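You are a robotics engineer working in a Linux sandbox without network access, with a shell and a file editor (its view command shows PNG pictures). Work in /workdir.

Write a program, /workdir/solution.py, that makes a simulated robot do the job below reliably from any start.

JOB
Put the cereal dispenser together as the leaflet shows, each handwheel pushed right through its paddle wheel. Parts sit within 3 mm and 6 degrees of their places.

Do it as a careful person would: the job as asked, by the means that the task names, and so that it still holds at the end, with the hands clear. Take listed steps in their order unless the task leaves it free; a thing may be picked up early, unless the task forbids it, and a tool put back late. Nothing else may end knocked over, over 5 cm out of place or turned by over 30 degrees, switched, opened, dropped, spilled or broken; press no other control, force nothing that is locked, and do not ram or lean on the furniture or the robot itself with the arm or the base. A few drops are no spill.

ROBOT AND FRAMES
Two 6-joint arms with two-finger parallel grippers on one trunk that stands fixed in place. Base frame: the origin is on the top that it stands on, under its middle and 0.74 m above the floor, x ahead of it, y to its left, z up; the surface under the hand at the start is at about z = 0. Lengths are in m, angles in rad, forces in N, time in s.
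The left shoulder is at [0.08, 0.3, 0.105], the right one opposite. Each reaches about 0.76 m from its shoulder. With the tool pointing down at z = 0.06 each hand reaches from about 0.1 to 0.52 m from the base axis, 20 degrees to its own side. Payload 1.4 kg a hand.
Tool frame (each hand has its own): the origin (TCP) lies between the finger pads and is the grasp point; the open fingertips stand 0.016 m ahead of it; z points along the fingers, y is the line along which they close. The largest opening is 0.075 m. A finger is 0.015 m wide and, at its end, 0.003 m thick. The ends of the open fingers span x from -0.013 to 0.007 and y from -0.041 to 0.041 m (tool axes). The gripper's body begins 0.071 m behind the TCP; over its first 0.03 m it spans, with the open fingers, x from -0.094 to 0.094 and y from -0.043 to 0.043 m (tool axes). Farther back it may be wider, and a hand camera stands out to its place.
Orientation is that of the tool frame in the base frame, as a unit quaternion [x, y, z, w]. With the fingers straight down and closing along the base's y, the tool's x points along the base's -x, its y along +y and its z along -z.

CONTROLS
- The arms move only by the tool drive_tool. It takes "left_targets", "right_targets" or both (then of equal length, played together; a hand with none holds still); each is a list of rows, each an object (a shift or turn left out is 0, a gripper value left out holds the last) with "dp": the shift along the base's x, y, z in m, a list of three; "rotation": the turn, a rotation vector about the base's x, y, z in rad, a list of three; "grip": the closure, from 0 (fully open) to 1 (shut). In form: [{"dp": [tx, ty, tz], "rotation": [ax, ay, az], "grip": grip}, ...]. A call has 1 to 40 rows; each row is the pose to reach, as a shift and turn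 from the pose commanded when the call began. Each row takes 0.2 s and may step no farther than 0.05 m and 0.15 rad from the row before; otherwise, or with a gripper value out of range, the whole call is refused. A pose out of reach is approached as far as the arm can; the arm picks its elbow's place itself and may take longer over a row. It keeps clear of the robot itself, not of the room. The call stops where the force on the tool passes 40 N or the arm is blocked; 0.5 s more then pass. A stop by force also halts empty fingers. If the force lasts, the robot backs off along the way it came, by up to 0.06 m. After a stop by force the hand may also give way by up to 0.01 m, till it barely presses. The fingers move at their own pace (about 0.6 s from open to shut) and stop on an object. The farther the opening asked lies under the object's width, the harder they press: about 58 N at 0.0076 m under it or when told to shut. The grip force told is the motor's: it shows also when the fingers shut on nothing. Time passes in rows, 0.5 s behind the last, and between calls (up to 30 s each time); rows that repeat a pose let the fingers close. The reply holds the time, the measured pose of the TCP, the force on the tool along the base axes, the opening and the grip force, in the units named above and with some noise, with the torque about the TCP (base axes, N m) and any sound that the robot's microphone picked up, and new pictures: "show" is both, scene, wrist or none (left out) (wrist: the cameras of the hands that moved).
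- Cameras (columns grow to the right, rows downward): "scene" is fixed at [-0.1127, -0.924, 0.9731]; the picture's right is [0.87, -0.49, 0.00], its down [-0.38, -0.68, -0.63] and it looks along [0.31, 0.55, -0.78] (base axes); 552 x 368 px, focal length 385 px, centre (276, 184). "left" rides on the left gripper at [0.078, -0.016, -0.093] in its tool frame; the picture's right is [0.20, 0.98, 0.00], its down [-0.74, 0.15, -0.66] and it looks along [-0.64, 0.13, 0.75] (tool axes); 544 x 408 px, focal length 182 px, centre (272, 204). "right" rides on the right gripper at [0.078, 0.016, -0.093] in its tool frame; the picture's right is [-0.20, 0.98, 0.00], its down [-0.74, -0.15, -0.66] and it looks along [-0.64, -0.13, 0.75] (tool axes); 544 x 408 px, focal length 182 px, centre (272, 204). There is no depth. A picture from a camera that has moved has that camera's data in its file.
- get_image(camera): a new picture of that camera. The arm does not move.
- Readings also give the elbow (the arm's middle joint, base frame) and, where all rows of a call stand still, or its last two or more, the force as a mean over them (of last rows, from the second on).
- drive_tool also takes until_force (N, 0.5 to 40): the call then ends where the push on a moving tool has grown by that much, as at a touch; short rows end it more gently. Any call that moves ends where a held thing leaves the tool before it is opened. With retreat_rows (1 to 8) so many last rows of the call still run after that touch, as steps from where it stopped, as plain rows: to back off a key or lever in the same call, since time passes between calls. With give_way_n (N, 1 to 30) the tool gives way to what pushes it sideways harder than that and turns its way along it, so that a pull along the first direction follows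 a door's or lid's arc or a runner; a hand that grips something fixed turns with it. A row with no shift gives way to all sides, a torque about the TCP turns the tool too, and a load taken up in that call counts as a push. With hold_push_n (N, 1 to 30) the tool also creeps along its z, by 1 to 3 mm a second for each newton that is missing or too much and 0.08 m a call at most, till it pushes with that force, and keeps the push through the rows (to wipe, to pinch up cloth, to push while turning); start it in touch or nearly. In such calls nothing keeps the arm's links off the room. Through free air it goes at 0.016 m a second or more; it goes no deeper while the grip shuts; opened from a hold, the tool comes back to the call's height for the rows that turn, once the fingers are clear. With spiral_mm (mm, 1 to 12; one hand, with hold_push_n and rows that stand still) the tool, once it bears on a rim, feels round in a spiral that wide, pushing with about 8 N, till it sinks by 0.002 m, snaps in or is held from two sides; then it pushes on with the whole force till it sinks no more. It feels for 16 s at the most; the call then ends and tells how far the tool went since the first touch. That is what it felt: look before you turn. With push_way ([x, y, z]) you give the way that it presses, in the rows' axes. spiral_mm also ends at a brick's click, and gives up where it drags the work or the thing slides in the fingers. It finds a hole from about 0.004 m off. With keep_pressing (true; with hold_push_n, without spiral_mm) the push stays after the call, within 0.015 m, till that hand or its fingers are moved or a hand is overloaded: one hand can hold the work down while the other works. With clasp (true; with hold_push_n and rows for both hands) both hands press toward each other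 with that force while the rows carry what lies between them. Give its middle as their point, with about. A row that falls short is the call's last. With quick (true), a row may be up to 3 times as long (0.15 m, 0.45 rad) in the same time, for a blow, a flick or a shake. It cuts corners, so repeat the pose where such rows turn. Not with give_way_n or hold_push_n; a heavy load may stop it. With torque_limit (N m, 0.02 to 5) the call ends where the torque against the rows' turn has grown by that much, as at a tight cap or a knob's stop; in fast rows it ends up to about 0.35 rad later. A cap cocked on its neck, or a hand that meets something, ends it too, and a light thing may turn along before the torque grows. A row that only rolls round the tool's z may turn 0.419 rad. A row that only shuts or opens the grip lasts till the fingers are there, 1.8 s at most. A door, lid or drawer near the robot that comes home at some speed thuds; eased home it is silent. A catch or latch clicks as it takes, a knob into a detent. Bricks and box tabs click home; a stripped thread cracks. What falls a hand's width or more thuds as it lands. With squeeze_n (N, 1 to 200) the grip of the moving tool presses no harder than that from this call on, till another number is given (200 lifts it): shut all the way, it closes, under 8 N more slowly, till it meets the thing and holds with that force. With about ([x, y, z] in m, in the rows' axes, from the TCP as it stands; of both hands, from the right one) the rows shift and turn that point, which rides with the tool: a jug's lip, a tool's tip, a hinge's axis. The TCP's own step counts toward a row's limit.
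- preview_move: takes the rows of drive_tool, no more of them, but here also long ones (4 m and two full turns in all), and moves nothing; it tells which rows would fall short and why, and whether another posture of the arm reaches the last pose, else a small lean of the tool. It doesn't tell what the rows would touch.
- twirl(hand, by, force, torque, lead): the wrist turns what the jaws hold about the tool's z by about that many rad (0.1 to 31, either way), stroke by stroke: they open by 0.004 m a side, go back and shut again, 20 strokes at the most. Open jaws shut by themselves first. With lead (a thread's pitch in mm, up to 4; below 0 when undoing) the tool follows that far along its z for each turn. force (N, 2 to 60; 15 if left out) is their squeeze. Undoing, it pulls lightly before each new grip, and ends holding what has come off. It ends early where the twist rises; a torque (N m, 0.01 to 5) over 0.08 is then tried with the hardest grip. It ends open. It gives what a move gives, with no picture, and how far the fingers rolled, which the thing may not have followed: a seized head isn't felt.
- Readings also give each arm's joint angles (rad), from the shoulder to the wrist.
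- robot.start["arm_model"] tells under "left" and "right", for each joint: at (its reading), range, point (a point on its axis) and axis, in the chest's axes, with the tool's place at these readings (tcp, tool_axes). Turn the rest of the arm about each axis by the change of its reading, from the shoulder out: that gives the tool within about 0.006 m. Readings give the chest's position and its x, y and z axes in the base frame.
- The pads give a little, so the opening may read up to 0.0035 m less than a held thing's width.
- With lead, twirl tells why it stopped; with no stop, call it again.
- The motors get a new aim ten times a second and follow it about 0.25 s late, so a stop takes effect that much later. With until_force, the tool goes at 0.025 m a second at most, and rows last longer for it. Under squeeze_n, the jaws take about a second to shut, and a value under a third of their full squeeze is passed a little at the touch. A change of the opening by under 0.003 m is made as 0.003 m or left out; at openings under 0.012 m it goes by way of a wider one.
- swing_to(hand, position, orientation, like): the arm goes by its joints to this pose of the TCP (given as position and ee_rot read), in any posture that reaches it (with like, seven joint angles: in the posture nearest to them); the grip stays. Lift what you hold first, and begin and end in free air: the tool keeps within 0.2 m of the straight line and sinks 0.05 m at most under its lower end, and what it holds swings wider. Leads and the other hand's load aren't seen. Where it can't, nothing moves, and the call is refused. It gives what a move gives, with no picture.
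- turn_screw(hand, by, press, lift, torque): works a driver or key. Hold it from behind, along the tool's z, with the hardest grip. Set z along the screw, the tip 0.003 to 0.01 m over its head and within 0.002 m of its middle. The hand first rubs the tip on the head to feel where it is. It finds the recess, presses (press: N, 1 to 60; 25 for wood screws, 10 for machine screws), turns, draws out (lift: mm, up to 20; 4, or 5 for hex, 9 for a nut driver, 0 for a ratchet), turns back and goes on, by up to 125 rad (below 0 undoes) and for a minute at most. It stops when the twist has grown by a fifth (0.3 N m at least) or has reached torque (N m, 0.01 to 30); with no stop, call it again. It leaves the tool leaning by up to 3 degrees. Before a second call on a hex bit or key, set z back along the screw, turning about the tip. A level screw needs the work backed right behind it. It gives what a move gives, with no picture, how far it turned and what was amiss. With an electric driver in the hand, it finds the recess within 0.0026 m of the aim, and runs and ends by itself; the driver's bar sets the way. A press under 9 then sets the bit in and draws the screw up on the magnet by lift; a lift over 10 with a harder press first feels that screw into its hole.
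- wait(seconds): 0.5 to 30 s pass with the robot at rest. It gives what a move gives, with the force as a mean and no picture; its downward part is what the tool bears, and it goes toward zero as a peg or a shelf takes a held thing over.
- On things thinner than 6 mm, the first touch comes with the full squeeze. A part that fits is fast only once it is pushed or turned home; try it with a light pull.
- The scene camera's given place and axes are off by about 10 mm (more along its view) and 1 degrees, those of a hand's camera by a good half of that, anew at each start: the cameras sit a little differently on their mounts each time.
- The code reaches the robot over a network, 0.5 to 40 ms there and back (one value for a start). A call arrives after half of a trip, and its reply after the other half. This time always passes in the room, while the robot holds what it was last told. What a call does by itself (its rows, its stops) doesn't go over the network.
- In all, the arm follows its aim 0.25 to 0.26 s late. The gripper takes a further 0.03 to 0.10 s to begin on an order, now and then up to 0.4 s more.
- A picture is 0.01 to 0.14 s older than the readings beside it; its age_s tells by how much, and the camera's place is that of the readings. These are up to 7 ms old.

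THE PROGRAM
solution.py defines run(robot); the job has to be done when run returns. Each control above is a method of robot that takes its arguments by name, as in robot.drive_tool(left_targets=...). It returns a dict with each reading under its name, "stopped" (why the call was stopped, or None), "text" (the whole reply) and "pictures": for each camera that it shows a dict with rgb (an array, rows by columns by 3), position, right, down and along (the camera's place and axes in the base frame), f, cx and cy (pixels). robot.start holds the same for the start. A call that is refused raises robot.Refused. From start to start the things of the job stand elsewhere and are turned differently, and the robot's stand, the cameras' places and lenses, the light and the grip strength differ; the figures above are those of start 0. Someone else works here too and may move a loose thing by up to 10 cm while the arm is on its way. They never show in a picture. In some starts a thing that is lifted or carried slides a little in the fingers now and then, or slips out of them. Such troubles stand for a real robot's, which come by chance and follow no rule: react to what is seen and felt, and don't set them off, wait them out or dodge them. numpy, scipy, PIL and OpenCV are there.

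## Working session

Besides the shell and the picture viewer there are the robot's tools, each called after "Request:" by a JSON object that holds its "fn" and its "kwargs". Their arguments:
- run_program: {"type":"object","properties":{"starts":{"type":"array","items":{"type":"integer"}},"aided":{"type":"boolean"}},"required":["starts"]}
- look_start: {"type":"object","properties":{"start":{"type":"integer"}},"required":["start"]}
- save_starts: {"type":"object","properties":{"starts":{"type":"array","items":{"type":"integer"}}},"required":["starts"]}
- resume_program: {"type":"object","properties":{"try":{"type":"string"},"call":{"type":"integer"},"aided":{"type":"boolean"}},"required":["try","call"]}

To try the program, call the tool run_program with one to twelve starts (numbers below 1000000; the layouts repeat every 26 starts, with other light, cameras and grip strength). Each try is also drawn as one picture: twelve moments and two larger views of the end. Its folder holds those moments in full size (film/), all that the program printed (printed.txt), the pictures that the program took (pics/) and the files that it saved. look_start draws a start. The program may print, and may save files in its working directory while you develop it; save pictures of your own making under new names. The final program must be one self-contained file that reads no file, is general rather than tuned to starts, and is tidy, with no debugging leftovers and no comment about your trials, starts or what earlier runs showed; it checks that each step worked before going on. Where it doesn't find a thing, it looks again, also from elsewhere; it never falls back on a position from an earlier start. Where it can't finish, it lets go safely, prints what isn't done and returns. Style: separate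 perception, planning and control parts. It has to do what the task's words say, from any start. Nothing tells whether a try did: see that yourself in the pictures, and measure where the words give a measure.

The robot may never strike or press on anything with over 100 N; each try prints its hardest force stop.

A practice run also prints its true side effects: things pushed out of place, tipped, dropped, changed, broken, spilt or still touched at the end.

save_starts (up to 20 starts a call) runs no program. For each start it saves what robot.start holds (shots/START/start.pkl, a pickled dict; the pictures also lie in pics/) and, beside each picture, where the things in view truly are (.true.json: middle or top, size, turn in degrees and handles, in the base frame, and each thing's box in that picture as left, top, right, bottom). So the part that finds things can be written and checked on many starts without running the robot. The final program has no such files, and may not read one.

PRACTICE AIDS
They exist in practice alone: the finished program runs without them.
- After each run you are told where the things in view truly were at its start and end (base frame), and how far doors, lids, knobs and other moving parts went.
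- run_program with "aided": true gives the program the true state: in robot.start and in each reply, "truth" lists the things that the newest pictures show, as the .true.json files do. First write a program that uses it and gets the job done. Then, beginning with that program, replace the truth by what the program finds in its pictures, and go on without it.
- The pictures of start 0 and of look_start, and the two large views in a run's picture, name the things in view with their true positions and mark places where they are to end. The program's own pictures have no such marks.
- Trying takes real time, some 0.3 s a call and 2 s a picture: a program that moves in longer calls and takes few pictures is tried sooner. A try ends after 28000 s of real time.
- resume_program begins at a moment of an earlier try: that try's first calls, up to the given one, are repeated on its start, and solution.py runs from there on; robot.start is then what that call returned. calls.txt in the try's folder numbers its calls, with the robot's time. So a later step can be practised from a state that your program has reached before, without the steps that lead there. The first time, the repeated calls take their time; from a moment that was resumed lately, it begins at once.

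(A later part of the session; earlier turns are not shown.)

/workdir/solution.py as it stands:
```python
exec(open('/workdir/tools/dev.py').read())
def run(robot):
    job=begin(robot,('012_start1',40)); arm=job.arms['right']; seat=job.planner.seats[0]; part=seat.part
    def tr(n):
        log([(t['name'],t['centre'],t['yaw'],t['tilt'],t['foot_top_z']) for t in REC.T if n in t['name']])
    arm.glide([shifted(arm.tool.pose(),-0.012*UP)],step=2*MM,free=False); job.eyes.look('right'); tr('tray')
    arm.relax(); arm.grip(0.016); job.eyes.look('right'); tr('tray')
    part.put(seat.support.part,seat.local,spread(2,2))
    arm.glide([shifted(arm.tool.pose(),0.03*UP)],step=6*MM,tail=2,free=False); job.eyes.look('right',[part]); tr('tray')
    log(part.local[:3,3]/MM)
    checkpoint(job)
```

```bash
cd /workdir && cat src/j_room.py src/k_plan.py
```

```text
# ======================================================================================
# Planning: keeping clear of the room
# ======================================================================================

FIXTURES = [(at(0, 0, 55), (48, 48, 55)), (at(-45, 0, 250), (45, 30, 150)),
            (at(60, 300, 10), (36, 100, 10)), (at(60, -300, 10), (36, 100, 10)),
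            (at(470, 100, 0, rot_y(25 * DEG)) @ at(50, 0, 150), (50, 350, 150))]
FAR_ENOUGH, FINGER_TRUST = 0.06, 6 * MM
LEVERS = np.array([0.5, 0.5, 0.4, 0.3, 0.25, 0.15])


class Room:
    """Boxes around the fixtures, the parts of a layout and the arm that rests."""

    def __init__(self, layout, extras):
        boxes = [(pose, np.array(half) * MM, None) for pose, half in FIXTURES + extras]
        boxes += [(pose @ frame(centre), half, part) for part, pose in layout.items() for centre, half in part.kind.shape.boxes]
        poses, self.halves, self.owners = (np.array(column) for column in zip(*boxes))
        self.centres, self.axes = poses[:, :3, 3], poses[:, :3, :3]
        self.reach = (np.abs(self.axes) @ self.halves[..., None])[..., 0] + FAR_ENOUGH

    def gaps(self, points, trusted=()):
        """Each point's distance from the nearest box; the trusted parts count as a little farther off."""
        flat = points.reshape(-1, 3)
        near = np.all((self.centres + self.reach > flat.min(0)) & (self.centres - self.reach < flat.max(0)), 1)
        axes = self.axes[near].transpose(2, 0, 1)
        local = axes.astype(np.float32) @ flat.T.astype(np.float32) - np.sum(axes * self.centres[near], 2, np.float32)[..., None]
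        outside = np.maximum(np.abs(local) - self.halves[near].T[..., None].astype(np.float32), 0)
        distances = np.sqrt(np.sum(outside * outside, 0))
        distances[[owner in trusted for owner in self.owners[near]]] += FINGER_TRUST
        return distances.min(0, initial=1.0).reshape(points.shape[:-1])

    def floor_gaps(self, points, below=0.14, cell=4 * MM):
        """Each point's distance, as seen from above, from the boxes that begin below that height."""
        free = np.ones(np.ceil((TABLE_HIGH - TABLE_LOW) / cell).astype(int)[::-1], np.uint8)
        signs = np.stack(np.meshgrid(*3 * [(-1, 1)]), -1).reshape(-1, 3)
        for centre, axes, half in zip(self.centres, self.axes, self.halves):
            corners = centre + signs * half @ axes.T
            if corners[:, 2].min() < below:
                cv2.fillConvexPoly(free, cv2.convexHull(np.round((corners[:, :2] - TABLE_LOW) / cell).astype(np.int32)), 0)
        gaps = cv2.distanceTransform(np.pad(free[1:-1, 1:-1], 1), cv2.DIST_L2, 5) * cell
        cells = np.clip(np.round((points[..., :2] - TABLE_LOW) / cell).astype(int), 0, np.array(free.shape[::-1]) - 1)
        return gaps[cells[..., 1], cells[..., 0]]


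class Body:
    """An arm in a room, with its opening and the points of what it carries, in the tool's axes."""

    def __init__(self, hand, room, opening, load=np.zeros((0, 3))):
        self.hand, self.room = hand, room
        self.balls = np.concatenate([gripper_balls(hand, opening), np.c_[load, np.full(len(load), 2 * MM)]])

    def clearance(self, q, trusted=None):
        """The least gap to the room and to the arm itself. Fingers may come near the trusted parts and the table."""
        points, axes, tool = arm_chain(self.hand, q)
        hand, radii, links = carry(tool, self.balls[:, :3]), self.balls[:, 3], link_centres(points, axes)
        fingers, rest = hand[:, :FINGER_COUNT], hand[:, FINGER_COUNT:]
        credit = 0.0 if trusted is None else FINGER_TRUST
        own = np.concatenate([points[:, :1], points[:, :1] - 0.055 * UP, links[:, :5]], 1)
        gaps = [np.minimum(self.room.gaps(fingers, trusted or ()), fingers[..., 2] + credit) - radii[:FINGER_COUNT],
                np.minimum(self.room.gaps(rest), rest[..., 2]) - radii[FINGER_COUNT:],
                self.room.gaps(links) - LINK_RADII,
                (norm(hand[:, :, None] - own[:, None]) - np.r_[0.048, 0.045, LINK_RADII[:5]]).min(2) - radii]
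        return np.minimum(np.concatenate(gaps, 1).min(1), FAR_ENOUGH)


def posture(hand, azimuth, radius, height, pitch):
    """Joint angles that put the tool that far from the shoulder's axis and over the table, leaning outward."""
    pose = frame(arm_root(hand) * [1, 1, 0], rot_z(azimuth)) @ frame(np.stack([radius, 0 * radius, height], -1), rot_y(-pitch) @ FINGERS_DOWN)
    return joints_for(hand, pose)


def arm_boxes(hand, q):
    """Boxes, as (pose, half sizes in millimetres), around an arm."""
    points, axes, tool = arm_chain(hand, q)
    boxes = [(frame(centre), 3 * [radius / MM]) for centre, radius in zip(link_centres(points, axes), LINK_RADII)]
    return boxes + [(frame(arm_root(hand) - 0.03 * UP), (48, 48, 78)), (tool @ at(6, 0, -115), (103, 50, 50)),
                    (tool @ at(-30, 0, -26), (45, 50, 42))]


def between(start, end, spacing):
    shares = np.linspace(0, 1, int(np.abs(end - start) @ LEVERS / spacing) + 2)
    return start + shares[:, None] * (end - start)


class Route:
    """Finds a way between two postures, over postures near each end and travelling postures in between."""

    def __init__(self, body, start, goal):
        self.body, self.ends = body, np.array([start, goal])
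        self.end_gaps, tools = body.clearance(self.ends), tool_pose(body.hand, self.ends)
        nearby = [shifted(tool, height * way) for tool in tools for way in (UP, -tool[:3, 2])
                  for height in (0.015, 0.03, 0.05, 0.08, 0.11)]
        random = np.random.default_rng(0)
        for tool in tools:
            sizes = random.uniform(0.1, 1, (130, 1))
            shifts = sizes * (0.13 * UP + 0.05 * random.normal(size=(130, 3)))
            twists = Rotation.from_rotvec(sizes * 0.25 * random.normal(size=(130, 3))).as_matrix()
            nearby += list(frame(tool[:3, 3] + shifts, twists @ tool[:3, :3]))
        radius, height, pitch = np.meshgrid(np.arange(0.13, 0.42, 0.07), np.arange(0.07, 0.45, 0.06), np.arange(0, 61, 20) * DEG)
        levels = posture(body.hand, 0.0, radius.ravel(), height.ravel(), pitch.ravel())
        nodes, groups = [joints_for(body.hand, np.array(nearby))], [-1 - np.arange(len(nearby))]
        for heading in self.ends[:, 0]:
            for roll in self.ends[:, 5]:
                nodes.append(np.c_[np.full(len(levels), heading), levels[:, 1:5], np.full(len(levels), roll)])
                groups.append(np.arange(len(levels)))
        usable = joint_room(np.concatenate(nodes)) > 0.06
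        self.nodes, self.groups = np.concatenate(nodes)[usable], np.concatenate(groups)[usable]

    def slack(self, q, margin):
        """The clearance beyond the margin, which shrinks toward the two ends."""
        travel = np.abs(q[:, None] - self.ends) @ LEVERS
        return self.body.clearance(q) - np.minimum((self.end_gaps - 3 * MM + 0.06 * travel).min(1), margin)

    def passable(self, a, b, margin):
        q = between(a, b, 0.015)
        return all(len(part) == 0 or self.slack(part, margin).min() >= 0 for part in (q[2::4], q))

    def search(self, margin, patience=120):
        clear = self.slack(self.nodes, margin) >= 0
        nodes, groups = np.concatenate([self.ends, self.nodes[clear]]), np.r_[-1000, -1001, self.groups[clear]]
        places = tool_pose(self.body.hand, nodes)[:, :3, 3]
        lengths = norm((nodes[:, None] - nodes) * LEVERS) + norm(places[:, None] - places)
        linked = (np.argsort(np.argsort(lengths, 1), 1) < 12) | (groups[:, None] == groups)
        lengths, checked = (lengths + 0.01) * (linked | linked.T), set()
        for _ in range(patience):
            before = dijkstra(csr_matrix(lengths), indices=1, return_predecessors=True)[1]
            if before[0] < 0:
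                break
            path = [0]
            while path[-1] != 1:
                path.append(before[path[-1]])
            failed = [(a, b) for a, b in zip(path, path[1:])
                      if (a, b) not in checked and not self.passable(nodes[a], nodes[b], margin)]
            if not failed:
                return self.shortened(list(nodes[path]), margin)
            checked.update(zip(path, path[1:]))
            for a, b in failed:
                lengths[a, b] = lengths[b, a] = 0
        return None

    def shortened(self, path, margin):
        for k in range(len(path) - 2):
            for skip in range(len(path) - 1, k + 1, -1):
                if self.passable(path[k], path[skip], margin):
                    del path[k + 1:skip]
                    break

    def find(self):
        for margin in (0.028, 0.018, 0.01):
            path = self.ends if self.passable(*self.ends, margin) else self.search(margin)
            if path is not None:
                return path
        return None


# ======================================================================================
# Planning: how to hold a part
# ======================================================================================

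LEAST_GAP, LEAST_ROOM, LIFT = 5 * MM, 0.06, 0.025 * UP


class Place:
    """A pose for a part, with the way along which it comes out and the parts that it sits on or in."""

    def __init__(self, pose, way=LIFT, supports=()):
        self.pose, self.way, self.supports = pose, way, tuple(supports)


class Hold:
    """A way for a hand to hold a part at a place. The empty hand comes and goes by the shift back."""

    def __init__(self, hand, grasp, place, tool, back, cost):
        self.hand, self.grasp, self.place, self.tool, self.back, self.cost = hand, grasp, place, tool, back, cost


def reaches(world, hand, kind, place, grasps, taking):
    """The tool poses of each grasp's variants at a place (or a stack of them), and how awkward each is."""
    slants = kind.slants if taking and not place.supports else np.zeros(1)
    tips = at(z=14) @ turned(rot_x(slants)) @ at(z=-14)
    variants = kind.symmetries[:, None] @ np.array([g.pose for g in grasps])[:, None, None] @ tips
    tools = place.pose[..., None, None, None, :, :] @ variants
    q, lifted = (joints_for(hand, pose) - world.tools[hand].misreading() for pose in (tools, shifted(tools, place.way)))
    spare = np.minimum(joint_room(q), joint_room(lifted))
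    costs = (np.array([g.cost for g in grasps])[:, None, None] + np.abs(slants) / (8 * DEG)
             + 2 * ramp(spare, 0.25, LEAST_ROOM) ** 2 + 0.6 * (q[..., 4] - np.pi / 2) ** 2 + 0.05 * q[..., 5] ** 2)
    costs[(spare < LEAST_ROOM) | (tools[..., 2, 2] > -0.2)] = np.inf
    return tools.reshape(tools.shape[:-4] + (-1, 4, 4)), costs.reshape(costs.shape[:-2] + (-1,))


def holds(world, hand, part, place, room, grasps, taking):
    """The best hold for each of the grasps that the hand can use at a place. The room has the part there."""
    found = {}
    if not grasps:
        return found
    tools, costs = reaches(world, hand, part.kind, place, grasps, taking)
    openings = np.array([g.opening if taking else g.release() for g in grasps])
    top = carry(place.pose, part.kind.skin)[:, 2].max()
    for opening in set(openings):
        which, variant = np.nonzero(np.isfinite(costs) & (openings == opening)[:, None])
        if not len(which):
            continue
        tool, body = tools[which, variant], Body(hand, room, opening)
        rise = np.maximum(top - carry(tool, [[0, 0, 0.016]])[:, :, 2], 0) + 0.012
        for back in (rise * UP, rise * tool[:, :3, 2] / np.minimum(tool[:, 2:3, 2], -0.5)):
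            q = joints_for(hand, np.stack([shifted(tool, shift) for shift in (0, back / 2, back, place.way / 2, place.way)]))
            gap = body.clearance(q.reshape(-1, 6), (part,) + place.supports).reshape(5, -1).min(0)
            spare = joint_room(q[2] - world.tools[hand].misreading())
            total = costs[which, variant] + 3 * ramp(gap, 0.012, LEAST_GAP) ** 2 + ramp(spare, 0.15, 0.03)
            for k in np.flatnonzero((gap > LEAST_GAP) & (spare > 0.03)):
                grasp = grasps[which[k]]
                if grasp not in found or total[k] < found[grasp].cost:
                    found[grasp] = Hold(hand, grasp, place, tool[k], back[k], total[k])
    return found


# ======================================================================================
# Planning: the leaflet's steps, and what to move next
# ======================================================================================

class Seat:
    """Where a part belongs on its support. It comes in against the way, engaging over the last depth of it."""

    def __init__(self, part, support, local, way, depth):
        self.part, self.support, self.local, self.way, self.depth = part, support, local, np.array(way) * MM, depth * MM

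    def taken(self):
        return self.support is None or self.part.parent is self.support.part

    def pose(self, site=None):
        """The pose as the parts under it stand now, or with the stand at another site."""
        if self.support is None:
            return self.part.pose() if site is None else site
        real = site is None and self.support.taken()
        return (self.support.part.pose() if real else self.support.pose(site)) @ self.local

    def place(self, site=None):
        pose, supports, seat = self.pose(site), [], self.support
        while seat:
            supports, seat = supports + [seat.part], seat.support
        return Place(pose, pose[:3, :3] @ self.way, supports)


def leaflet_seats(world):
    """The seats in the leaflet's order; the stand's x runs from its orange label to its green one."""
    def twins(name):
        return sorted(world.named(name), key=lambda part: carry(inverse(stand.part.pose()), part.middle())[0])

    def coloured(name):
        return world.named("orange " + name) + world.named("green " + name)

    stand = Seat(world.named("stand")[0], None, at(), (0, 0, 0), 0)
    tray = Seat(world.named("tray")[0], stand, at(z=15), (0, 0, 20), 3)
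    bridge = Seat(world.named("bridge")[0], stand, at(z=115.5), (0, 0, 29), 20.5)
    chutes = [Seat(part, bridge, at(x, 0, -10), (0, 0, 25), 16) for part, x in zip(twins("chute"), (-WINDOW_X, WINDOW_X))]
    paddles = [Seat(part, chute, at(z=51), (0, 0, 42), 22) for part, chute in zip(twins("paddle wheel"), chutes)]
    wheels = [Seat(part, chute, at(0, -10, 51), (0, -70, 0), 61.5) for part, chute in zip(coloured("handwheel"), chutes)]
    hoppers = [Seat(part, chute, at(z=58), (0, 0, 18), 8) for part, chute in zip(twins("hopper"), chutes)]
    lids = [Seat(part, hopper, at(z=123), (0, 0, 16), 7) for part, hopper in zip(coloured("lid"), hoppers)]
    return [tray, bridge] + chutes + paddles + wheels + hoppers + lids


class Move:
    """Taking a part and putting it down again, on its seat or, with none, on the table."""

    def __init__(self, part, take, put, seat=None):
        self.part, self.take, self.put, self.seat = part, take, put, seat
        self.cost = take.cost + put.cost


PARKED = {"left": posture("left", 50 * DEG, np.array(0.17), np.array(0.23), 25 * DEG),
          "right": posture("right", -60 * DEG, np.array(0.17), np.array(0.23), 25 * DEG)}
SITES = frame(np.mgrid[0.25:0.35:0.03, -0.31:-0.16:0.035, 0:1].reshape(3, -1, 1).transpose(1, 2, 0),
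              rot_z(np.array([-100, -90, -80]) * DEG)).reshape(-1, 4, 4)
UNREACHABLE = 12.0


def other(hand):
    return "left" if hand == "right" else "right"


class Planner:
    def __init__(self, world):
        self.world, self.seats = world, leaflet_seats(world)
        self.stand = self.seats[0].support.part
        self.site = None

    def open_seats(self):
        return [seat for seat in self.seats if not seat.taken()]

    def room(self, layout, hand, idle=None):
        idle = PARKED[other(hand)] if idle is None else idle
        return Room(layout, self.world.rests + arm_boxes(other(hand), idle))

    def holds(self, part, place, layout, taking, grasps=None):
        """For each hand, the best hold for each grasp."""
        return {hand: holds(self.world, hand, part, place, self.room({**layout, part: place.pose}, hand),
                            list(part.kind.grasps if grasps is None else grasps[hand]), taking) for hand in SIDES}

    def source(self, part, layout):
        """Where a part is. One that hangs in its seat has to come out by the seat's way."""
        for seat in self.seats:
            place = seat.place()
            if seat.part.kind is part.kind and seat.support.taken() and apart(place.pose, layout[part]) < seat.depth + 0.02:
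                return Place(layout[part], place.way, place.supports)
        return Place(layout[part])

    def direct(self, part, goal, layout, seat=None):
        puts = self.holds(part, goal, layout, False)
        takes = self.holds(part, self.source(part, layout), layout, True, puts)
        moves = [Move(part, take, puts[hand][grasp], seat) for hand in SIDES for grasp, take in takes[hand].items()]
        return sorted(moves, key=lambda move: move.cost)

    def layout_before(self, seat, layout, site=None):
        """How things will stand when it is this seat's turn."""
        earlier = self.seats[:self.seats.index(seat)]
        moved = {} if site is None else {self.stand: site}
        return {**layout, **moved, **{s.part: s.pose(site) for s in earlier if site is not None or not s.taken()}}

    def spots(self, part, layout, keep_free):
        """Poses in which the part can lie on the table, and a cost for how near they are to other things."""
        kind = part.kind
        spun = kind.lies[0] @ kind.symmetries @ inverse(kind.lies[0])
        yaws = np.arange(0, 2 * np.pi / np.sum(spun[:, 2, 2] > 0.999) - 1e-6, (10 if kind.radius > 0.1 else 22.5) * DEG)
        grid = np.mgrid[0.1:0.45:0.02, -0.74:0.34:0.02, 0:1].reshape(3, -1, 1).transpose(1, 2, 0)
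        poses = frame(grid, rot_z(yaws)).reshape(-1, 4, 4) @ kind.lies[0]
        fixed = [box for hand in SIDES for box in arm_boxes(hand, PARKED[hand])]
        room = Room({p: pose for p, pose in layout.items() if p is not part}, self.world.rests + fixed + keep_free)
        gaps = room.floor_gaps(carry(poses, kind.skin)).min(1)
        return poses[gaps > 0.014], 2.5 * ramp(gaps[gaps > 0.014], 0.06, 0.014) ** 2

    def keep_free(self, part):
        """The table around the stand, where no part is to be set down; tall ones keep farther off."""
        margin = 45 if part.kind.middle[2] > 0.05 else 5
        sites = [self.stand.pose()] + ([] if self.site is None else [self.site])
        return [(site @ at(0, -margin, 10), (140 + margin, 62 + 2 * margin, 10)) for site in sites]

    def rough_costs(self, part, poses, partners, taking):
        """The least cost at each pose, by reach alone, of a hold together with its partner at the other end."""
        best = np.full(len(poses), np.inf)
        for hand, paired in partners.items():
            grasps = sorted(paired, key=lambda grasp: paired[grasp].cost)[:10]
            near = np.flatnonzero(norm((poses[:, :3, 3] - arm_root(hand))[:, :2]) < 0.62)
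            for rows in np.array_split(near, len(near) // 200 + 1) if grasps and len(near) else []:
                costs = reaches(self.world, hand, part.kind, Place(poses[rows]), grasps, taking)[1].min(-1)
                best[rows] = np.minimum(best[rows], (costs + [paired[g].cost for g in grasps]).min(-1))
        return best

    def set_aside(self, seat, layout, takes=None, keep_free=()):
        """Moves that lay a part on the table where it can be taken to its seat from, the best first."""
        part, source = seat.part, self.source(seat.part, layout)
        takes = takes or self.holds(part, source, layout, True)
        later = self.layout_before(seat, layout, self.site)
        finals = self.holds(part, seat.place(self.site), later, False)
        poses, costs = self.spots(part, layout, self.keep_free(part) + list(keep_free))
        costs += 2 * apart(poses, source.pose) + 2 * apart(poses, seat.pose(self.site))
        totals = costs + self.rough_costs(part, poses, takes, False)
        totals[np.isfinite(totals)] += self.rough_costs(part, poses[np.isfinite(totals)], finals, True)
        moves = []
        for _ in range(120):
            k = np.argmin(totals) if len(totals) else None
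            if k is None or totals[k] > min([move.cost + 0.3 for move in moves], default=1e9):
                break
            totals[(apart(poses, poses[k]) < 0.03) & (angle_between(poses, poses[k]) < 12 * DEG)] += 0.5
            totals[k], spot = np.inf, Place(poses[k])
            again = self.holds(part, spot, later, True, finals)
            onward = [hold.cost + finals[hand][grasp].cost for hand in SIDES for grasp, hold in again[hand].items()]
            for hand, puts in self.holds(part, spot, layout, False, takes).items() if onward else []:
                for grasp, put in puts.items():
                    moves.append(Move(part, takes[hand][grasp], put))
                    moves[-1].cost += min(onward) + costs[k]
        return sorted(moves, key=lambda move: move.cost)

    def site_cost(self, site):
        """How awkward the whole job is with the stand at this site and nothing else around."""
        total = 0.0
        for seat in self.open_seats():
            found = self.holds(seat.part, seat.place(site), self.layout_before(seat, {}, site), False)
            least = min([hold.cost for hand in SIDES for hold in found[hand].values()], default=UNREACHABLE)
            total += min(least + max(least - 1.5, 0), UNREACHABLE)
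        return total

    def in_the_way(self, site, layout):
        """The seats whose parts lie where the stand would pass on its way to the site."""
        sweep = [(blend(self.stand.pose(), site, share) @ at(z=10), (140, 62, 10)) for share in np.linspace(0, 1, 5)]
        room = Room({}, sweep)
        return [seat for seat in self.open_seats()
                if room.gaps(carry(layout[seat.part], seat.part.kind.skin) * [1, 1, 0]).min() < 0.012 * (apart(site, self.stand.pose()) > 0)]

    def choose_site(self, layout):
        """Where the stand should be, or None if it may as well stay."""
        here = self.stand.pose()
        best = (self.site_cost(here) - 1.5, None)
        free = Room({}, self.world.rests).floor_gaps(carry(SITES, self.stand.kind.skin)).min(1) > 0.012
        efforts = [25 * apart(site, here) + 4 * angle_between(site, here) + len(self.in_the_way(site, layout)) for site in SITES[free]]
        for k in np.argsort(efforts)[:30]:
            if efforts[k] + 8 < best[0]:
                best = min(best, (efforts[k] + self.site_cost(SITES[free][k]), SITES[free][k]), key=lambda entry: entry[0])
        return best[1]

    def unblock(self, seat, layout):
        """Moves that take away what lies nearest to a part that no hand gets at."""
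        spots = [layout[seat.part], seat.pose()]
        near = Room({}, [(spot, (30, 30, 30)) for spot in spots])
        others = sorted((s for s in self.open_seats() if s is not seat),
                        key=lambda s: near.gaps(carry(layout[s.part], s.part.kind.skin)).min() - s.part.kind.middle[2])[:3]
        helpful = [s for s in others
                   if self.direct(seat.part, seat.place(), {p: pose for p, pose in layout.items() if p is not s.part})]
        for s in helpful + others:
            yield from self.set_aside(s, layout, keep_free=[(frame(spots[0][:3, 3]), (110, 110, 10))])

    def moves(self):
        """What could be moved next, the best first."""
        layout, seats = self.world.layout(), self.open_seats()
        if self.site is not None:
            for seat in self.in_the_way(self.site, layout):
                yield from self.set_aside(seat, layout)
            yield from self.direct(self.stand, Place(self.site, 0 * UP), layout)
        for seat in seats[1:]:
            later = self.layout_before(seat, layout)
            if not self.direct(seat.part, seat.place(), later):
                takes = self.holds(seat.part, self.source(seat.part, layout), later, True)
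                if min([hold.cost for hand in SIDES for hold in takes[hand].values()], default=UNREACHABLE) > 2.5:
                    yield from self.set_aside(seat, layout)
        direct = self.direct(seats[0].part, seats[0].place(), layout, seats[0])
        yield from (move for move in direct if move.cost < 6)
        yield from sorted(self.set_aside(seats[0], layout) + direct, key=lambda move: move.cost + 2 * (move.seat is None))
        yield from self.unblock(seats[0], layout)
```

```bash
cd /workdir && cat src/m_control.py src/p_job.py tools/dev.py tools/relook.py tools/dbg.py
```

```text
# ======================================================================================
# Control: moving an arm and its fingers
# ======================================================================================

DEAD_BAND = np.array([0.4, 0.85, 1.1, 1.25, 0.95, 0.85]) * DEG
TREMOR = np.array([0.6, 1.0, -1.1, 1.25, 0.95, 0.85]) * DEG
ROW_SHIFT, ROW_TURN, MOST_ROWS = 0.048, 0.145, 40


class Trouble(Exception):
    """Something is not as planned."""


def trembling(rows, tail):
    """Adds the small to and fro that frees the joints from their friction, dying away over the tail."""
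    sizes = np.r_[np.full(len(rows), 1.7), np.linspace(2.0, 1.1, tail), 0]
    rows = np.concatenate([rows, np.repeat(rows[-1:], tail + 1, 0)])
    return rows + (sizes * (-1) ** np.arange(len(rows)))[:, None] * TREMOR


def paced(q, durations):
    """Resamples postures so that each step lasts one row; the durations of the given steps are in rows."""
    clock = np.r_[0, np.cumsum(durations + 1e-9)]
    ticks = np.linspace(0, clock[-1], int(np.ceil(clock[-1])) + 1)[1:]
    return np.stack([np.interp(ticks, clock, joint) for joint in q.T], 1)


class Arm:
    """Drives one arm to true poses. Its aim is the posture last commanded, as the motors read it."""

    def __init__(self, robot, world, hand):
        self.robot, self.world, self.hand, self.tool = robot, world, hand, world.tools[hand]
        self.aim, self.reply = self.tool.q.copy(), robot.start

    def send(self, rows, grip=None, **options):
        base, poses = tool_pose(self.hand, self.aim), tool_pose(self.hand, rows)
        targets = [{"dp": (pose[:3, 3] - base[:3, 3]).tolist(), "rotation": rot_log(pose[:3, :3] @ base[:3, :3].T).tolist()}
                   for pose in poses]
        if grip is not None:
            targets[0]["grip"] = float(np.clip(1 - grip / WIDEST, 0, 1))
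        self.reply = self.robot.drive_tool(**{self.hand + "_targets": targets}, **options)
        self.world.note(self.reply)
        self.aim = self.tool.q.copy() if self.reply["stopped"] else rows[-1].copy()
        if self.reply["stopped"]:
            raise Trouble(f"the {self.hand} arm stopped: {self.reply['stopped']}")

    def drive(self, rows, grip=None):
        """Runs through postures, as the motors read them, with more rows where a step is too long."""
        steps = []
        for a, b in zip([self.aim, *rows], rows):
            poses = tool_pose(self.hand, np.array([a, b]))
            count = int(max(apart(*poses) / ROW_SHIFT, angle_between(*poses) / ROW_TURN)) + 1
            steps += list(np.linspace(a, b, count + 1)[1:])
        for chunk in np.array_split(np.array(steps), (len(steps) - 1) // MOST_ROWS + 1):
            self.send(chunk, grip)

    def relearn_aim(self, share):
        """In free air and after a tremor, the arm rests where it is aimed."""
        self.aim += share * (self.tool.q - self.aim)

    def travel(self, path, body, grip=None, settle=False):
        """Follows true postures, slower where little room is left and toward the ends."""
        q = np.concatenate([between(a, b, 0.006)[:-1] for a, b in zip(path, path[1:])] + [path[-1:]])
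        poses = tool_pose(self.hand, q)
        turns_by = angle_between(poses[1:], poses[:-1])
        strides = np.maximum(apart(poses[1:], poses[:-1]), 0.2 * turns_by)
        gone = np.cumsum(strides)
        speeds = np.minimum(np.clip(0.8 * body.clearance(q[1:]), 0.011, 0.04), 0.01 + 0.6 * np.minimum(gone, gone[-1] - gone))
        rows = paced(q, np.maximum(strides / speeds, np.maximum(turns_by, np.abs(np.diff(q, axis=0)).max(1)) / 0.125))
        lead = 0.8 * DEAD_BAND * np.tanh(np.diff(rows, axis=0, prepend=q[:1]) / 0.006)
        rows = rows - self.tool.misreading()
        self.drive(np.concatenate([rows + lead, trembling(rows[-1:], 7) if settle else rows[-1:] + lead[-1:]]), grip)
        self.aim = np.clip(self.aim, self.tool.q - 3 * DEAD_BAND, self.tool.q + 3 * DEAD_BAND)
        if settle:
            self.relearn_aim(0.7)

    def glide(self, targets, step=4 * MM, tail=8, free=True):
        """Moves the tool straight through true poses, freed from friction."""
        poses = [self.tool.pose()]
        for target in targets:
            start = poses[-1]
            count = int(max(apart(start, target), 0.12 * angle_between(start, target)) / step) + 1
            poses += [blend(start, target, share) for share in np.linspace(0, 1, count + 1)[1:]]
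        rows = joints_for(self.hand, np.array(poses[1:])) - self.tool.misreading()
        lead = 0.3 * DEAD_BAND * np.tanh(np.diff(rows, axis=0, prepend=self.tool.q[None]) / 0.006)
        lead[-1] = 0
        self.drive(trembling(rows + lead, tail))
        if free:
            self.relearn_aim(0.6)

    def relax(self):
        self.drive(self.tool.q[None])

    def grip(self, opening, squeeze=200):
        self.send(self.aim[None], opening, squeeze_n=squeeze)


# ======================================================================================
# The job: looking round, moving one part after the other, and checking each
# ======================================================================================

SURVEY = {"left": (-55, -10), "right": (65, 25, -25, -70)}


class Job:
    def __init__(self, robot):
        self.world = World(robot.start)
        self.eyes = Eyes(robot, self.world)
        self.arms = {hand: Arm(robot, self.world, hand) for hand in SIDES}
        self.planner = None
        for camera in ("scene", "left", "right"):
            self.eyes.study(camera, robot.start["pictures"][camera])

    def body(self, arm, opening=0.0):
        """The arm, with what it holds, in the room as it is now."""
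        idle = self.world.tools[other(arm.hand)]
        room = Room(self.world.layout(), self.world.rests + arm_boxes(idle.hand, idle.joints()))
        load = [carry(part.local, part.kind.skin) for part in self.world.known() if part.parent is arm.tool]
        return Body(arm.hand, room, max(opening, arm.tool.opening), *load)

    def route(self, arm, goal, body):
        path = Route(body, arm.tool.joints(), goal).find()
        if path is None:
            raise Trouble(f"the {arm.hand} arm finds no clear way")
        return path

    def go(self, arm, goal, grip=None, settle=False):
        body = self.body(arm, grip or 0.0)
        arm.travel(self.route(arm, goal, body), body, grip, settle)

    def park(self, arm):
        if np.abs(arm.tool.joints() - PARKED[arm.hand]).max() > 8 * DEG:
            self.go(arm, PARKED[arm.hand])

    def rise(self, arm):
        """Takes a hand straight up from where it starts, over everything that stands on the table."""
        start = arm.tool.pose()
        outward = unit((start[:3, 3] - arm_root(arm.hand)) * [1, 1, 0])
        pitched = rot_exp(np.cross(outward, UP) * 22 * DEG) @ start[:3, :3]
        poses = np.array([start, shifted(start, 0.015 * UP), frame(start[:3, 3] + 0.1 * UP - 0.04 * outward, pitched)])
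        arm.travel(joints_for(arm.hand, poses), self.body(arm))

    def survey(self):
        for arm in self.arms.values():
            self.rise(arm)
        for hand, azimuths in SURVEY.items():
            arm = self.arms[hand]
            for k, azimuth in enumerate(azimuths):
                self.go(arm, posture(hand, azimuth * DEG, np.array(0.17), np.array(0.205), 20 * DEG), WIDEST * (1 - k % 2 * 0.6))
                self.eyes.look(hand)
            self.park(arm)
        self.eyes.look("scene")
        self.world.rests = [(part.pose() @ at(0, 28, -7), (16, 7, 10)) for part in self.world.known() if "handwheel" in part.name]

    def confirm(self, arm, part, expected):
        """Makes sure that a part still lies where the plan has it."""
        sight = self.eyes.look(arm.hand, [part])
        if part.misses or not part.known:
            raise Trouble(f"the {part.name} is not where it was")
        part.relabel(part.pose(), expected)
        if apart(part.pose(), expected) > 0.012 or angle_between(part.pose(), expected) > 10 * DEG:
            raise Trouble(f"the {part.name} has moved")
        return part in sight.fits

    def approach(self, arm, part, hold):
        """Brings the open hand over a part, with a look from a safe distance on the way."""
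        relative = inverse(hold.place.pose) @ hold.tool
        hover = lambda: shifted(part.pose() @ relative, hold.back)
        body = self.body(arm, hold.grasp.opening)
        path = self.route(arm, joints_for(arm.hand, hover()), body)
        path = np.concatenate([between(a, b, 0.01)[:-1] for a, b in zip(path, path[1:])] + [path[-1:]])
        far = np.flatnonzero(apart(tool_pose(arm.hand, path), hover()) > 0.07)
        if len(far) and far[-1] > 0:
            arm.travel(path[:far[-1] + 1], body, hold.grasp.opening)
            self.confirm(arm, part, hold.place.pose)
        self.go(arm, joints_for(arm.hand, hover()), hold.grasp.opening, settle=True)
        for _ in range(3):
            if not self.confirm(arm, part, hold.place.pose):
                raise Trouble(f"the {part.name} does not show from above")
            if apart(arm.tool.pose(), hover()) < 6 * MM:
                break
            arm.glide([hover()])
        return hover(), part.pose() @ relative

    def take(self, arm, part, hold):
        hover, target = self.approach(arm, part, hold)
        arm.glide([hover, target], step=5 * MM)
        if apart(arm.tool.pose(), target) > 1.5 * MM:
            arm.glide([target])
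        arm.grip(0.0, part.kind.squeeze)
        if abs(arm.tool.opening + 1.5 * MM - hold.grasp.width) > 4 * MM:
            raise Trouble(f"the fingers did not close on the {part.name} as they should")
        variants = part.kind.symmetries @ hold.grasp.pose
        actual = inverse(part.pose()) @ arm.tool.pose()
        nominal = variants[np.argmin(angle_between(variants, actual) + 10 * apart(variants, actual))]
        grasp = nudged(nominal, offset(nominal, actual) * [1, 0, 1, 0, 1, 0])
        part.put(arm.tool, inverse(grasp), spread((2, 0.7, 2), (1.5, 3, 1.5)))

    def lift(self, arm, part, way):
        start = arm.tool.pose()
        arm.glide([shifted(start, way)], step=6 * MM, tail=2, free=False)
        self.watch_held(arm, part)

    def watch_held(self, arm, part, supports=()):
        part.loosen(spread((0.5, 0.2, 0.5), (0.3, 0.6, 0.3)))
        if part not in self.eyes.look(arm.hand, [part, *supports]).fits:
            raise Trouble(f"the {part.name} does not show in the fingers")

    def misfit(self, part, goal, way):
        """How far the leading end of a held part is off a goal: across the way at most, and along it."""
        along = unit(way)
        heights = carry(goal, part.kind.skin) @ along
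        leading = part.kind.skin[heights < heights.min() + 8 * MM]
        errors = carry(part.pose(), leading) - carry(goal, leading)
        return norm(errors - np.outer(errors @ along, along)).max(), np.mean(errors @ along)

    def insert(self, arm, part, seat):
        place = seat.place()
        goal = lambda gap: shifted(seat.pose(), gap * unit(seat.place().way))
        tool = lambda gap: goal(gap) @ inverse(part.local)
        self.go(arm, joints_for(arm.hand, tool(norm(seat.way))), settle=True)
        self.watch_held(arm, part, place.supports)
        ready = seat.depth + 3 * MM
        for _ in range(3):
            for _ in range(3):
                arm.glide([tool(ready)])
                if self.misfit(part, goal(ready), place.way)[0] < 0.8 * MM:
                    break
            self.watch_held(arm, part, place.supports)
            if self.misfit(part, goal(ready), place.way)[0] < 1.0 * MM:
                break
        for gap in sorted({max(seat.depth - 6 * MM, -1.5 * MM), -1.5 * MM}, reverse=True):
            arm.glide([tool(gap)], step=2 * MM, free=False)
            self.watch_held(arm, part, place.supports)
            if self.misfit(part, goal(gap), place.way)[1] > 4 * MM:
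                raise Trouble(f"the {part.name} does not go in")

    def set_down(self, arm, part, place):
        tool = lambda shift: shifted(place.pose, shift) @ inverse(part.local)
        self.go(arm, joints_for(arm.hand, tool(place.way)))
        self.watch_held(arm, part)
        arm.glide([tool(place.way / 3), tool(-1.5 * MM * UP)], tail=4, free=False)

    def release(self, arm, part, hold, seat):
        arm.relax()
        arm.grip(hold.grasp.release())
        if seat:
            part.put(seat.support.part, seat.local, spread(1.5, 2))
        else:
            lies = np.array(part.kind.lies)
            part.lay(level(part.pose(), part.kind), 5, 4)
        arm.glide([shifted(arm.tool.pose(), hold.back)], step=6 * MM, tail=2, free=False)
        self.eyes.look(arm.hand, [part])

    def carry_out(self, move):
        arm, part = self.arms[move.take.hand], move.part
        self.park(self.arms[other(arm.hand)])
        self.take(arm, part, move.take)
        self.lift(arm, part, move.take.place.way)
        part.relabel(move.put.tool @ part.local, move.put.place.pose)
        if move.seat:
            self.insert(arm, part, move.seat)
        else:
            self.set_down(arm, part, move.put.place)
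        self.release(arm, part, move.put, move.seat)


def level(pose, kind):
    """The resting pose nearest to a pose."""
    lies = np.concatenate([lie @ kind.symmetries for lie in kind.lies])
    lie = lies[np.argmax(lies[:, 2, :3] @ pose[2, :3])]
    turn = pose[:3, :3] @ lie[:3, :3].T
    flat = rot_z(np.arctan2(turn[1, 0] - turn[0, 1], turn[0, 0] + turn[1, 1]))
    return frame(np.r_[pose[:2, 3], lie[2, 3]], flat @ lie[:3, :3])
"""Dev harness: exec'd by solution.py. Logs calls, pictures and checkpoints."""
import os
os.environ['OMP_NUM_THREADS']='1'; os.environ['OPENBLAS_NUM_THREADS']='1'
import sys,pickle,time,json,io,types,copy
sys.path.insert(0,'/workdir/tools')
exec(open('/workdir/tools/dbg.py').read())
import sol
class Rec:
    def __init__(s,robot,n=0): s.r=robot; s.n=n; s.start=robot.start; s.Refused=robot.Refused; s.truth={}; s.t=0; s.last=None
    def __getattr__(s,k):
        if k.startswith('__'): raise AttributeError(k)
        f=getattr(s.r,k)
        def g(**kw):
            r=f(**kw); s.n+=1; s.t=r.get('t',s.t); s.last=r
            if r.get('truth') and r.get('pictures'): s.T=r['truth']
            if k=='drive_tool':
                with open('moves.pkl','ab') as o: pickle.dump((s.n,kw,{a:b for a,b in r.items() if a not in('pictures','truth')}),o)
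                if r['stopped'] or 'short' in r['text'] or 'sound' in r['text'].lower(): log('  TEXT',r['stopped'],[l for l in r['text'].split('\n') if not l.startswith(('left_','right_','chest','t:','truth','left joints','right joints'))][:3])
            return r
        return g
REC=None
def log(*a):
    with open('log.txt','a') as o: print('%3d %5.0f'%(REC.n,REC.t),*a,file=o)
class P(pickle.Pickler):
    def persistent_id(s,o):
        if isinstance(o,Rec): return 'robot'
        if isinstance(o,Kind): return 'kind:'+KN[id(o)]
KN={}
KINDS={}
def kinds():
    if not KINDS:
        KINDS.update({'stand':stand_kind(),'tray':tray_kind(),'bridge':bridge_kind(),'chute':chute_kind(),'paddle wheel':paddle_kind(),'hopper':hopper_kind()})
        for c in('orange','green'): KINDS[c+' handwheel']=handwheel_kind(c); KINDS[c+' lid']=lid_kind(c)
    return KINDS
class U(pickle.Unpickler):
    def persistent_load(s,p): return REC if p=='robot' else kinds()[p[5:]]
def dumps(o,world):
    KN.update({id(p.kind):p.name for p in world.parts}); b=io.BytesIO(); P(b).dump(o); return b.getvalue()
def loads(b): return U(io.BytesIO(b)).load()
def checkpoint(job,tag=''):
    job.arms and [setattr(a,'reply',{k:v for k,v in a.reply.items() if k not in('pictures',)}) for a in job.arms.values()]
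    open('cp_%d.pkl'%REC.n,'wb').write(dumps(job,job.world)); log('CHECKPOINT',tag)
def short(p): return ''.join(w[:2] for w in p.name.split())
def hook():
    study=Eyes.study
    def study2(self,camera,picture,watched=()):
        T=getattr(REC,'T',None) if REC.n else REC.start.get('truth')
        with open('look_%d_%s.pkl'%(REC.n,camera),'wb') as o: o.write(dumps((self.world,camera,picture,list(watched),T),self.world))
        t=time.time(); tried={}; fol=Sight.follow
        def fol2(s,part,w):
            f=fol(s,part,w); tried[part]=f; return f
        Sight.follow=fol2
        try: s=study(self,camera,picture,watched)
        finally: Sight.follow=fol
        out=''
        for p in self.world.parts:
            f=s.fits.get(p) or tried.get(p)
            if f is not None and (p in watched or f is not tried.get(p) or (p not in s.fits and p.misses)):
                out+=' %s%s %.2f/%d'%('!' if p not in s.fits else '+' if f is not tried.get(p) else '',short(p),f.support,f.size)
                if T and p in watched[:2] and p.known: out+=str(terr(p,T)).replace(' ','_').replace('__','_').replace('__','_') if 0 else ''
        log(' look',camera,'%.1fs'%(time.time()-t),out)
        return s
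    Eyes.study=study2
    glide=Arm.glide
    def glide2(self,targets,*a,**k):
        glide(self,targets,*a,**k); e=offset(targets[-1],self.tool.pose()); R=targets[-1][:3,:3]
        log('  glide err',R@e[:3]/MM,R@e[3:]/DEG,'F',self.reply[self.hand+'_contact_force'])
    Arm.glide=glide2
    grip=Arm.grip
    def grip2(self,*a,**k):
        grip(self,*a,**k); log('  grip',a,self.tool.opening,self.reply[self.hand+'_grip_force'])
    Arm.grip=grip2
    mis=Job.misfit
    def mis2(self,part,goal,way):
        r=mis(self,part,goal,way); e=offset(goal,part.pose()); log('   misfit %.1f %.1f'%(r[0]/MM,r[1]/MM),e[:3]/MM,e[3:]/DEG); return r
    Job.misfit=mis2
    co=Job.carry_out
    def co2(self,m):
        log('MOVE',m.part.name,m.take.hand,'%.1f'%m.cost,'seat' if m.seat else m.put.place.pose[:2,3],joints_for(m.take.hand,m.take.tool).round(2)/DEG//1,joints_for(m.put.hand,m.put.tool).round(2)/DEG//1)
        return co(self,m)
    Job.carry_out=co2
def begin(robot,resume=None):
    """Returns (job or None)."""
    global REC
    hook()
    if resume:
        run_,n=resume; REC=Rec(robot,n); job=loads(open('/workdir/runs/%s/cp_%d.pkl'%(run_,n),'rb').read())
        if job.planner:
            old=job.planner.seats; new=leaflet_seats(job.world)
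            for a,b in zip(old,new): a.local,a.way,a.depth=b.local,b.way,b.depth
        return job
    REC=Rec(robot); return None
"""relook.py run n[,n..] [scale] [box] : redo looks offline and draw them"""
exec(open('/workdir/tools/dev.py').read())
def load(run,n):
    f=glob.glob(f'/workdir/runs/{run}/look_{n}_*.pkl')[-1] if str(n).isdigit() else f'/workdir/runs/{run}/look_{n}.pkl'
    return loads(open(f,'rb').read())
def redo(run,n):
    W,cam,pic,watched,T=load(run,n); tried={}; fol=Sight.follow
    def fol2(s,part,w):
        f=fol(s,part,w); tried[part]=f; return f
    Sight.follow=fol2; s=Eyes(None,W).study(cam,pic,watched); Sight.follow=fol
    tried.update(s.fits); return W,s,tried,watched,T
if __name__=='__main__':
    run=glob.glob('/workdir/runs/%s*'%sys.argv[1])[0].split('/')[-1]; ims=[]
    sc=float(sys.argv[3]) if len(sys.argv)>3 else 1
    box=None if len(sys.argv)<5 else 'fit' if sys.argv[4]=='fit' else [int(v) for v in sys.argv[4].split(',')]
    for n in sys.argv[2].split(','):
        W,s,tried,watched,T=redo(run,n)
        print(n,' '.join('%s%s %.2f/%d'%('' if p in s.fits else '!',short(p),f.support,f.size) for p,f in tried.items() if f.size))
        fs=[f for p,f in tried.items() if box!='fit' or p is watched[0]]
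        ims.append(draw(s.view,fs if not os.environ.get('RAW') or box=='fit' else [],sc,box,text=n))
    sheet(ims,int(os.environ.get('COLS',min(len(ims),3 if sc!=1 else 2))))
import sys,pickle,time,json,glob
sys.path.insert(0,'/workdir/tools')
from sol import *
np.set_printoptions(precision=2,suppress=True,linewidth=200)
TN={'dispenser stand':'stand','crumb tray':'tray','dispenser bridge':'bridge','dispenser chute':'chute','paddle wheel':'paddle wheel','cereal hopper':'hopper','orange handwheel':'orange handwheel','green handwheel':'green handwheel','orange hopper lid':'orange lid','green hopper lid':'green lid'}
def terr(part,truth):
    c=[t for t in truth if TN.get(t['name'])==part.name]
    if not c: return None
    m=part.middle(); t=min(c,key=lambda t:norm(np.array(t['centre'])-m)); P=part.pose()
    per={'stand':360,'hopper':90,'orange lid':90,'green lid':90,'orange handwheel':360,'green handwheel':360}.get(part.name,180)
    yaw=np.degrees(np.arctan2(P[1,1],P[0,1]))-90
    return np.r_[(m-t['centre'])*1000,(yaw-t['yaw']+per/2)%per-per/2]
def draw(view,fits,sc=2,box=None,rot=True,pad=12,text=None):
    cs=[f.contour for f in fits if f is not None and len(f.contour.points)]
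    if box=='fit' and cs:
        P=np.concatenate([c.pixels for c in cs]); lo=np.maximum(P.min(0)-pad,0).astype(int); hi=np.minimum(P.max(0)+pad,view.size).astype(int)
    elif box is None or box=='fit': lo,hi=np.zeros(2,int),view.size
    else: lo,hi=np.array(box[:2]),np.array(box[2:])
    if sc>20: sc=sc/max(hi-lo)
    im=cv2.resize(view.rgb[lo[1]:hi[1],lo[0]:hi[0]].astype(np.uint8),None,fx=sc,fy=sc,interpolation=cv2.INTER_CUBIC)
    for c in cs:
        good=c.found() if hasattr(c,'merits') else np.ones(len(c.points))
        for p,n,g in zip(c.pixels,c.normals,good):
            q=(p-lo+.5)*sc-.5; t=np.array([n[1],-n[0]])*sc*.6
            cv2.line(im,tuple(((q-t)*16).astype(int)),tuple(((q+t)*16).astype(int)),(255,255,0) if g>.15 else (255,0,255),1,cv2.LINE_AA,4)
    im=np.ascontiguousarray(im[::-1,::-1]) if rot and view.size[1]>400 else im
    if text: cv2.putText(im,text,(3,14),0,.5,(0,255,255),1,cv2.LINE_AA)
    return im
def sheet(ims,cols,out='/workdir/view/a.png'):
    H=max(i.shape[0] for i in ims);W=max(i.shape[1] for i in ims)
    S=np.zeros((H*((len(ims)+cols-1)//cols),W*cols,3),np.uint8)
    for n,i in enumerate(ims): S[H*(n//cols):H*(n//cols)+i.shape[0],W*(n%cols):W*(n%cols)+i.shape[1]]=i
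    cv2.imwrite(out,S[...,::-1])
```

View /workdir/start0/pics/000_scene.png

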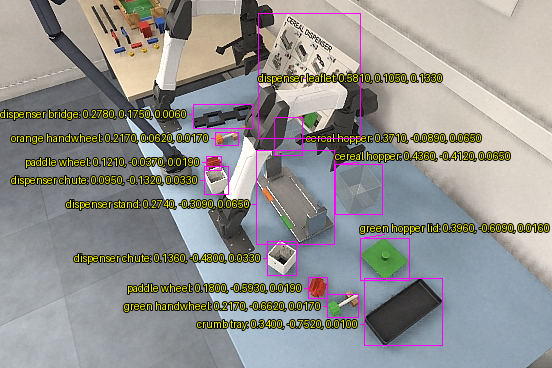

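```bash
cd /workdir && cat tools/views.py; ls runs/012_start1 | head -60; cat runs/012_start1/log.txt | cut -c1-200 | head -60; ls runs
```

```text
"""Collect close views of a part from the old logs with a first fit: views(name) -> [(view, pose_in_cam, tag)]"""
exec(open('/workdir/tools/dev.py').read())
RN={v:k for k,v in TN.items()}
def raw_views(name,maxd=0.3):
    out=[]
    for run in ('005_start0','007_start9','007_start12','008_start0','008_start7','008_start12','008_start17'):
        L=pickle.load(open(f'/workdir/runs/{run}/log.pkl','rb')); gaps={'left':.075,'right':.075}
        for k,e in enumerate(L):
            r=e[1] if isinstance(e,tuple) else e
            if not isinstance(r,dict): continue
            for h in gaps: gaps[h]=r.get(h+'_finger_gap',gaps[h])
            for n,p in (r.get('pictures') or {}).items():
                if n=='scene': continue
                axes=np.c_[p['right'],p['down'],p['along']]; told=frame(p['position'],Rotation.from_matrix(axes).as_matrix())
                for t in r.get('truth',[]):
                    if TN.get(t['name'])==name:
                        c=carry(inverse(told),np.array(t['centre']))
                        if c[2]>0 and norm(c)<maxd and abs(c[0]/c[2])<1.2 and abs(c[1]/c[2])<0.95: out.append((p,n,gaps[n],t,f'{run[:3]}s{run[9:]}:{k}'))
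    return out
MOUNT={h:frame((0.078,0.016*s,-0.093),Rotation.from_matrix(np.c_[(-0.2*s,.98,0),(-.74,-.15*s,-.66),(-.64,-.13*s,.75)]).as_matrix()) for h,s in SIDES.items()}
def masked(p,n,gap):
    v=View(p); f=Fit(v,finger_shape(n,gap),inverse(MOUNT[n]),np.diag(spread(6,1.2)**2),[])
    g=np.zeros(v.cover.shape,np.uint8); v.paint(g,carry(f.pose,finger_shape(n,gap).triangles),1)
    d=np.full(v.cover.shape,9,np.float32); d[cv2.dilate(g,np.ones((5,5),np.uint8))>0]=0; v.cover_with(d); return v
def first_fit(kind,p,n,gap,t):
    v=masked(p,n,gap); P=inverse(v.told_pose)@frame((*t['centre'][:2],0),rot_z(t['yaw']*DEG))@kind.lies[0]
    A=adjoint(inverse(P)); best=None
    for k in range(2):
        D=A@np.diag(spread(7,2.5)**2)@A.T+np.diag(spread(1,1)**2)
        f=Fit(v,kind.shape,P,D/(1+8*k),[]); P=f.pose
        if best is None or f.support>best.support: best=f
    return v,best
if __name__=='__main__':
    name=sys.argv[1]; kind=kinds()[name]; res=[]
    for p,n,gap,t,tag in raw_views(name,float(sys.argv[2])):
        v,f=first_fit(kind,p,n,gap,t); res.append((v,f,tag))
    res.sort(key=lambda r:-r[1].size*r[1].support)
    print([(t,round(f.support,2),int(f.size)) for v,f,t in res])
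    pick=[int(i) for i in sys.argv[3].split(',')]
    sheet([draw(v,[f],int(sys.argv[4]),'fit',text=t) for v,f,t in [res[i] for i in pick]],2)
calls.txt
cp_17.pkl
cp_40.pkl
film
film.png
log.txt
look_0_left.pkl
look_0_right.pkl
look_0_scene.pkl
look_11_right.pkl
look_13_right.pkl
look_15_right.pkl
look_17_scene.pkl
look_19_right.pkl
look_21_right.pkl
look_26_right.pkl
look_28_right.pkl
look_32_right.pkl
look_35_right.pkl
look_38_right.pkl
look_40_right.pkl
look_4_left.pkl
look_6_left.pkl
look_9_right.pkl
moves.pkl
pics
printed.txt
solution.py
  0     0  look scene 0.8s  +st 0.48/177 +tr 0.76/70 +ch 0.58/49 +pawh 0.47/55 +orli 0.64/50 +pawh 0.42/44 +grha 0.71/14
  0     0  look left 0.8s  +ho 0.43/355 +ho 0.47/212
  0     0  look right 0.4s  +ch 0.61/278
  4     9  look left 0.5s  +br 0.66/334 +orha 0.64/62
  6    12  look left 0.1s 
  9    19  look right 0.5s  !ho 0.18/93
 11    22  look right 0.6s  +ho 0.53/193 +grli 0.59/146
 13    24  look right 0.1s 
 15    27  look right 0.1s 
 17    28  look scene 0.1s 
 17    28 known ['st', 'tr', 'br', 'ch', 'pawh', 'ho', 'orha', 'orli', 'ch', 'pawh', 'ho', 'grha', 'grli']
 17    28 stand [16.85  6.8  -0.1   1.55]
 17    28 tray [31.05  5.02 -0.97  1.15]
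 17    28 bridge [1.61 9.59 0.16 1.57]
 17    28 chute [10.21  2.51  0.2   1.91]
 17    28 paddle wheel [25.79  2.93 -0.17  1.17]
 17    28 hopper [ 96.01 151.57  -0.15  -4.8 ]
 17    28 orange handwheel [6.11 6.71 0.32 1.87]
 17    28 orange lid [ 7.14 10.42 -0.23  1.99]
 17    28 chute [ 23.29   3.95   0.47 -88.21]
 17    28 paddle wheel [ 9.87  8.64 -0.54  1.94]
 17    28 hopper [10.87 11.82 -0.01  2.49]
 17    28 green handwheel [28.25  0.87  0.13  1.44]
 17    28 green lid [25.25 10.58 -0.54  1.42]
 17    28 CHECKPOINT 
 17    28 MOVE tray right 0.9 seat [-53.  29.  88.  54.  82. -50.] [ 33. -14. 135.  53.  80. -68.]
 19    31  look right 0.1s  tr 0.51/198
 21    34  look right 0.1s  tr 0.48/337
 22    38   glide err [0.75 0.12 4.44] [-0.52 -0.23  0.36] F [-2.4, 4.2, -0.7]
 23    41   glide err [ 0.46 -0.25  0.54] [-0.22 -0.15  0.25] F [0.1, -0.3, 0.7]
 24    42   grip (0.0, 200) 0.0024 49.5
 25    44   glide err [ -0.93   1.74 -10.36] [ 1.    0.49 -0.05] F [-0.6, 0.5, -1.9]
 26    44  look right 0.1s  tr 0.59/299
 28    53  look right 0.2s  st 0.38/204 tr 0.62/298
 29    56   glide err [0.68 0.64 0.06] [ 0.1   0.26 -0.12] F [0.2, 1.3, -0.2]
 29    56    misfit 1.1 -0.1 [-0.49  0.68 -0.1 ] [-0.24  0.15 -0.12]
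 30    59   glide err [ 0.35  0.75 -0.77] [0.07 0.1  0.04] F [0.8, 0.4, 0.9]
 30    59    misfit 0.9 -0.8 [-0.74  0.44 -0.83] [-0.09  0.09  0.04]
 31    61   glide err [ 0.47  0.65 -0.23] [ 0.16 -0.01 -0.18] F [-0.2, 0.8, -0.3]
 31    61    misfit 1.1 -0.2 [-0.49  0.6  -0.2 ] [ 0.04  0.15 -0.18]
 32    61  look right 0.5s  st 0.36/234 tr 0.59/296 !ho 0.10/76
 32    61    misfit 1.6 -0.0 [ 1.03 -1.02 -0.03] [-0.16  0.29 -0.1 ]
 33    64   glide err [-1.05  0.66 -0.61] [0.04 0.13 0.17] F [0.9, 0.1, -0.5]
 33    64    misfit 1.7 -0.7 [-0.99 -0.97 -0.7 ] [-0.12  0.06  0.17]
 34    67   glide err [-0.45 -0.13 -0.25] [ 0.1   0.04 -0.11] F [-0.9, -0.3, -1.2]
 34    67    misfit 0.7 -0.3 [ 0.08 -0.47 -0.26] [-0.02  0.11 -0.11]
 35    67  look right 0.6s  st 0.38/228 tr 0.59/295 !ho 0.09/76
 35    67    misfit 2.6 -0.1 [ 1.8  -1.52 -0.09] [-0.23  0.15 -0.14]
 36    70   glide err [-0.98  0.17 -0.36] [-0.03  0.21  0.24] F [-0.5, -0.5, -0.8]
 36    70    misfit 1.6 -0.5 [-0.51 -1.03 -0.51] [-0.22  0.01  0.24]
 37    72   glide err [-0.16 -0.13  0.14] [-0.07  0.08  0.01] F [0.8, -0.1, -0.5]
 37    72    misfit 0.3 0.1 [ 0.11 -0.21  0.08] [-0.09 -0.05  0.01]
 38    72  look right 0.5s  st 0.38/237 tr 0.57/297
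 38    72    misfit 2.4 0.2 [ 2.06 -0.44  0.17] [ 0.02 -0.09 -0.26]
 39    76   glide err [ 0.87 -0.65  5.76] [-0.1  -0.3  -0.32] F [-1.4, 1.8, 5.0]
 40    76  look right 0.5s  st 0.37/234 tr 0.57/297
 40    76    misfit 2.7 6.1 [ 2.46 -0.52  6.09] [ 0.27 -0.53 -0.21]
 40    76 TROUBLE the tray does not go in
 40    76 CHECKPOINT 
002_start1
004_start0
005_start0
006_start5
007_start12
007_start9
008_start0
008_start12
008_start17
008_start7
009_start17
010_start17
011_start17
011_start2
012_start1
013_start1
```

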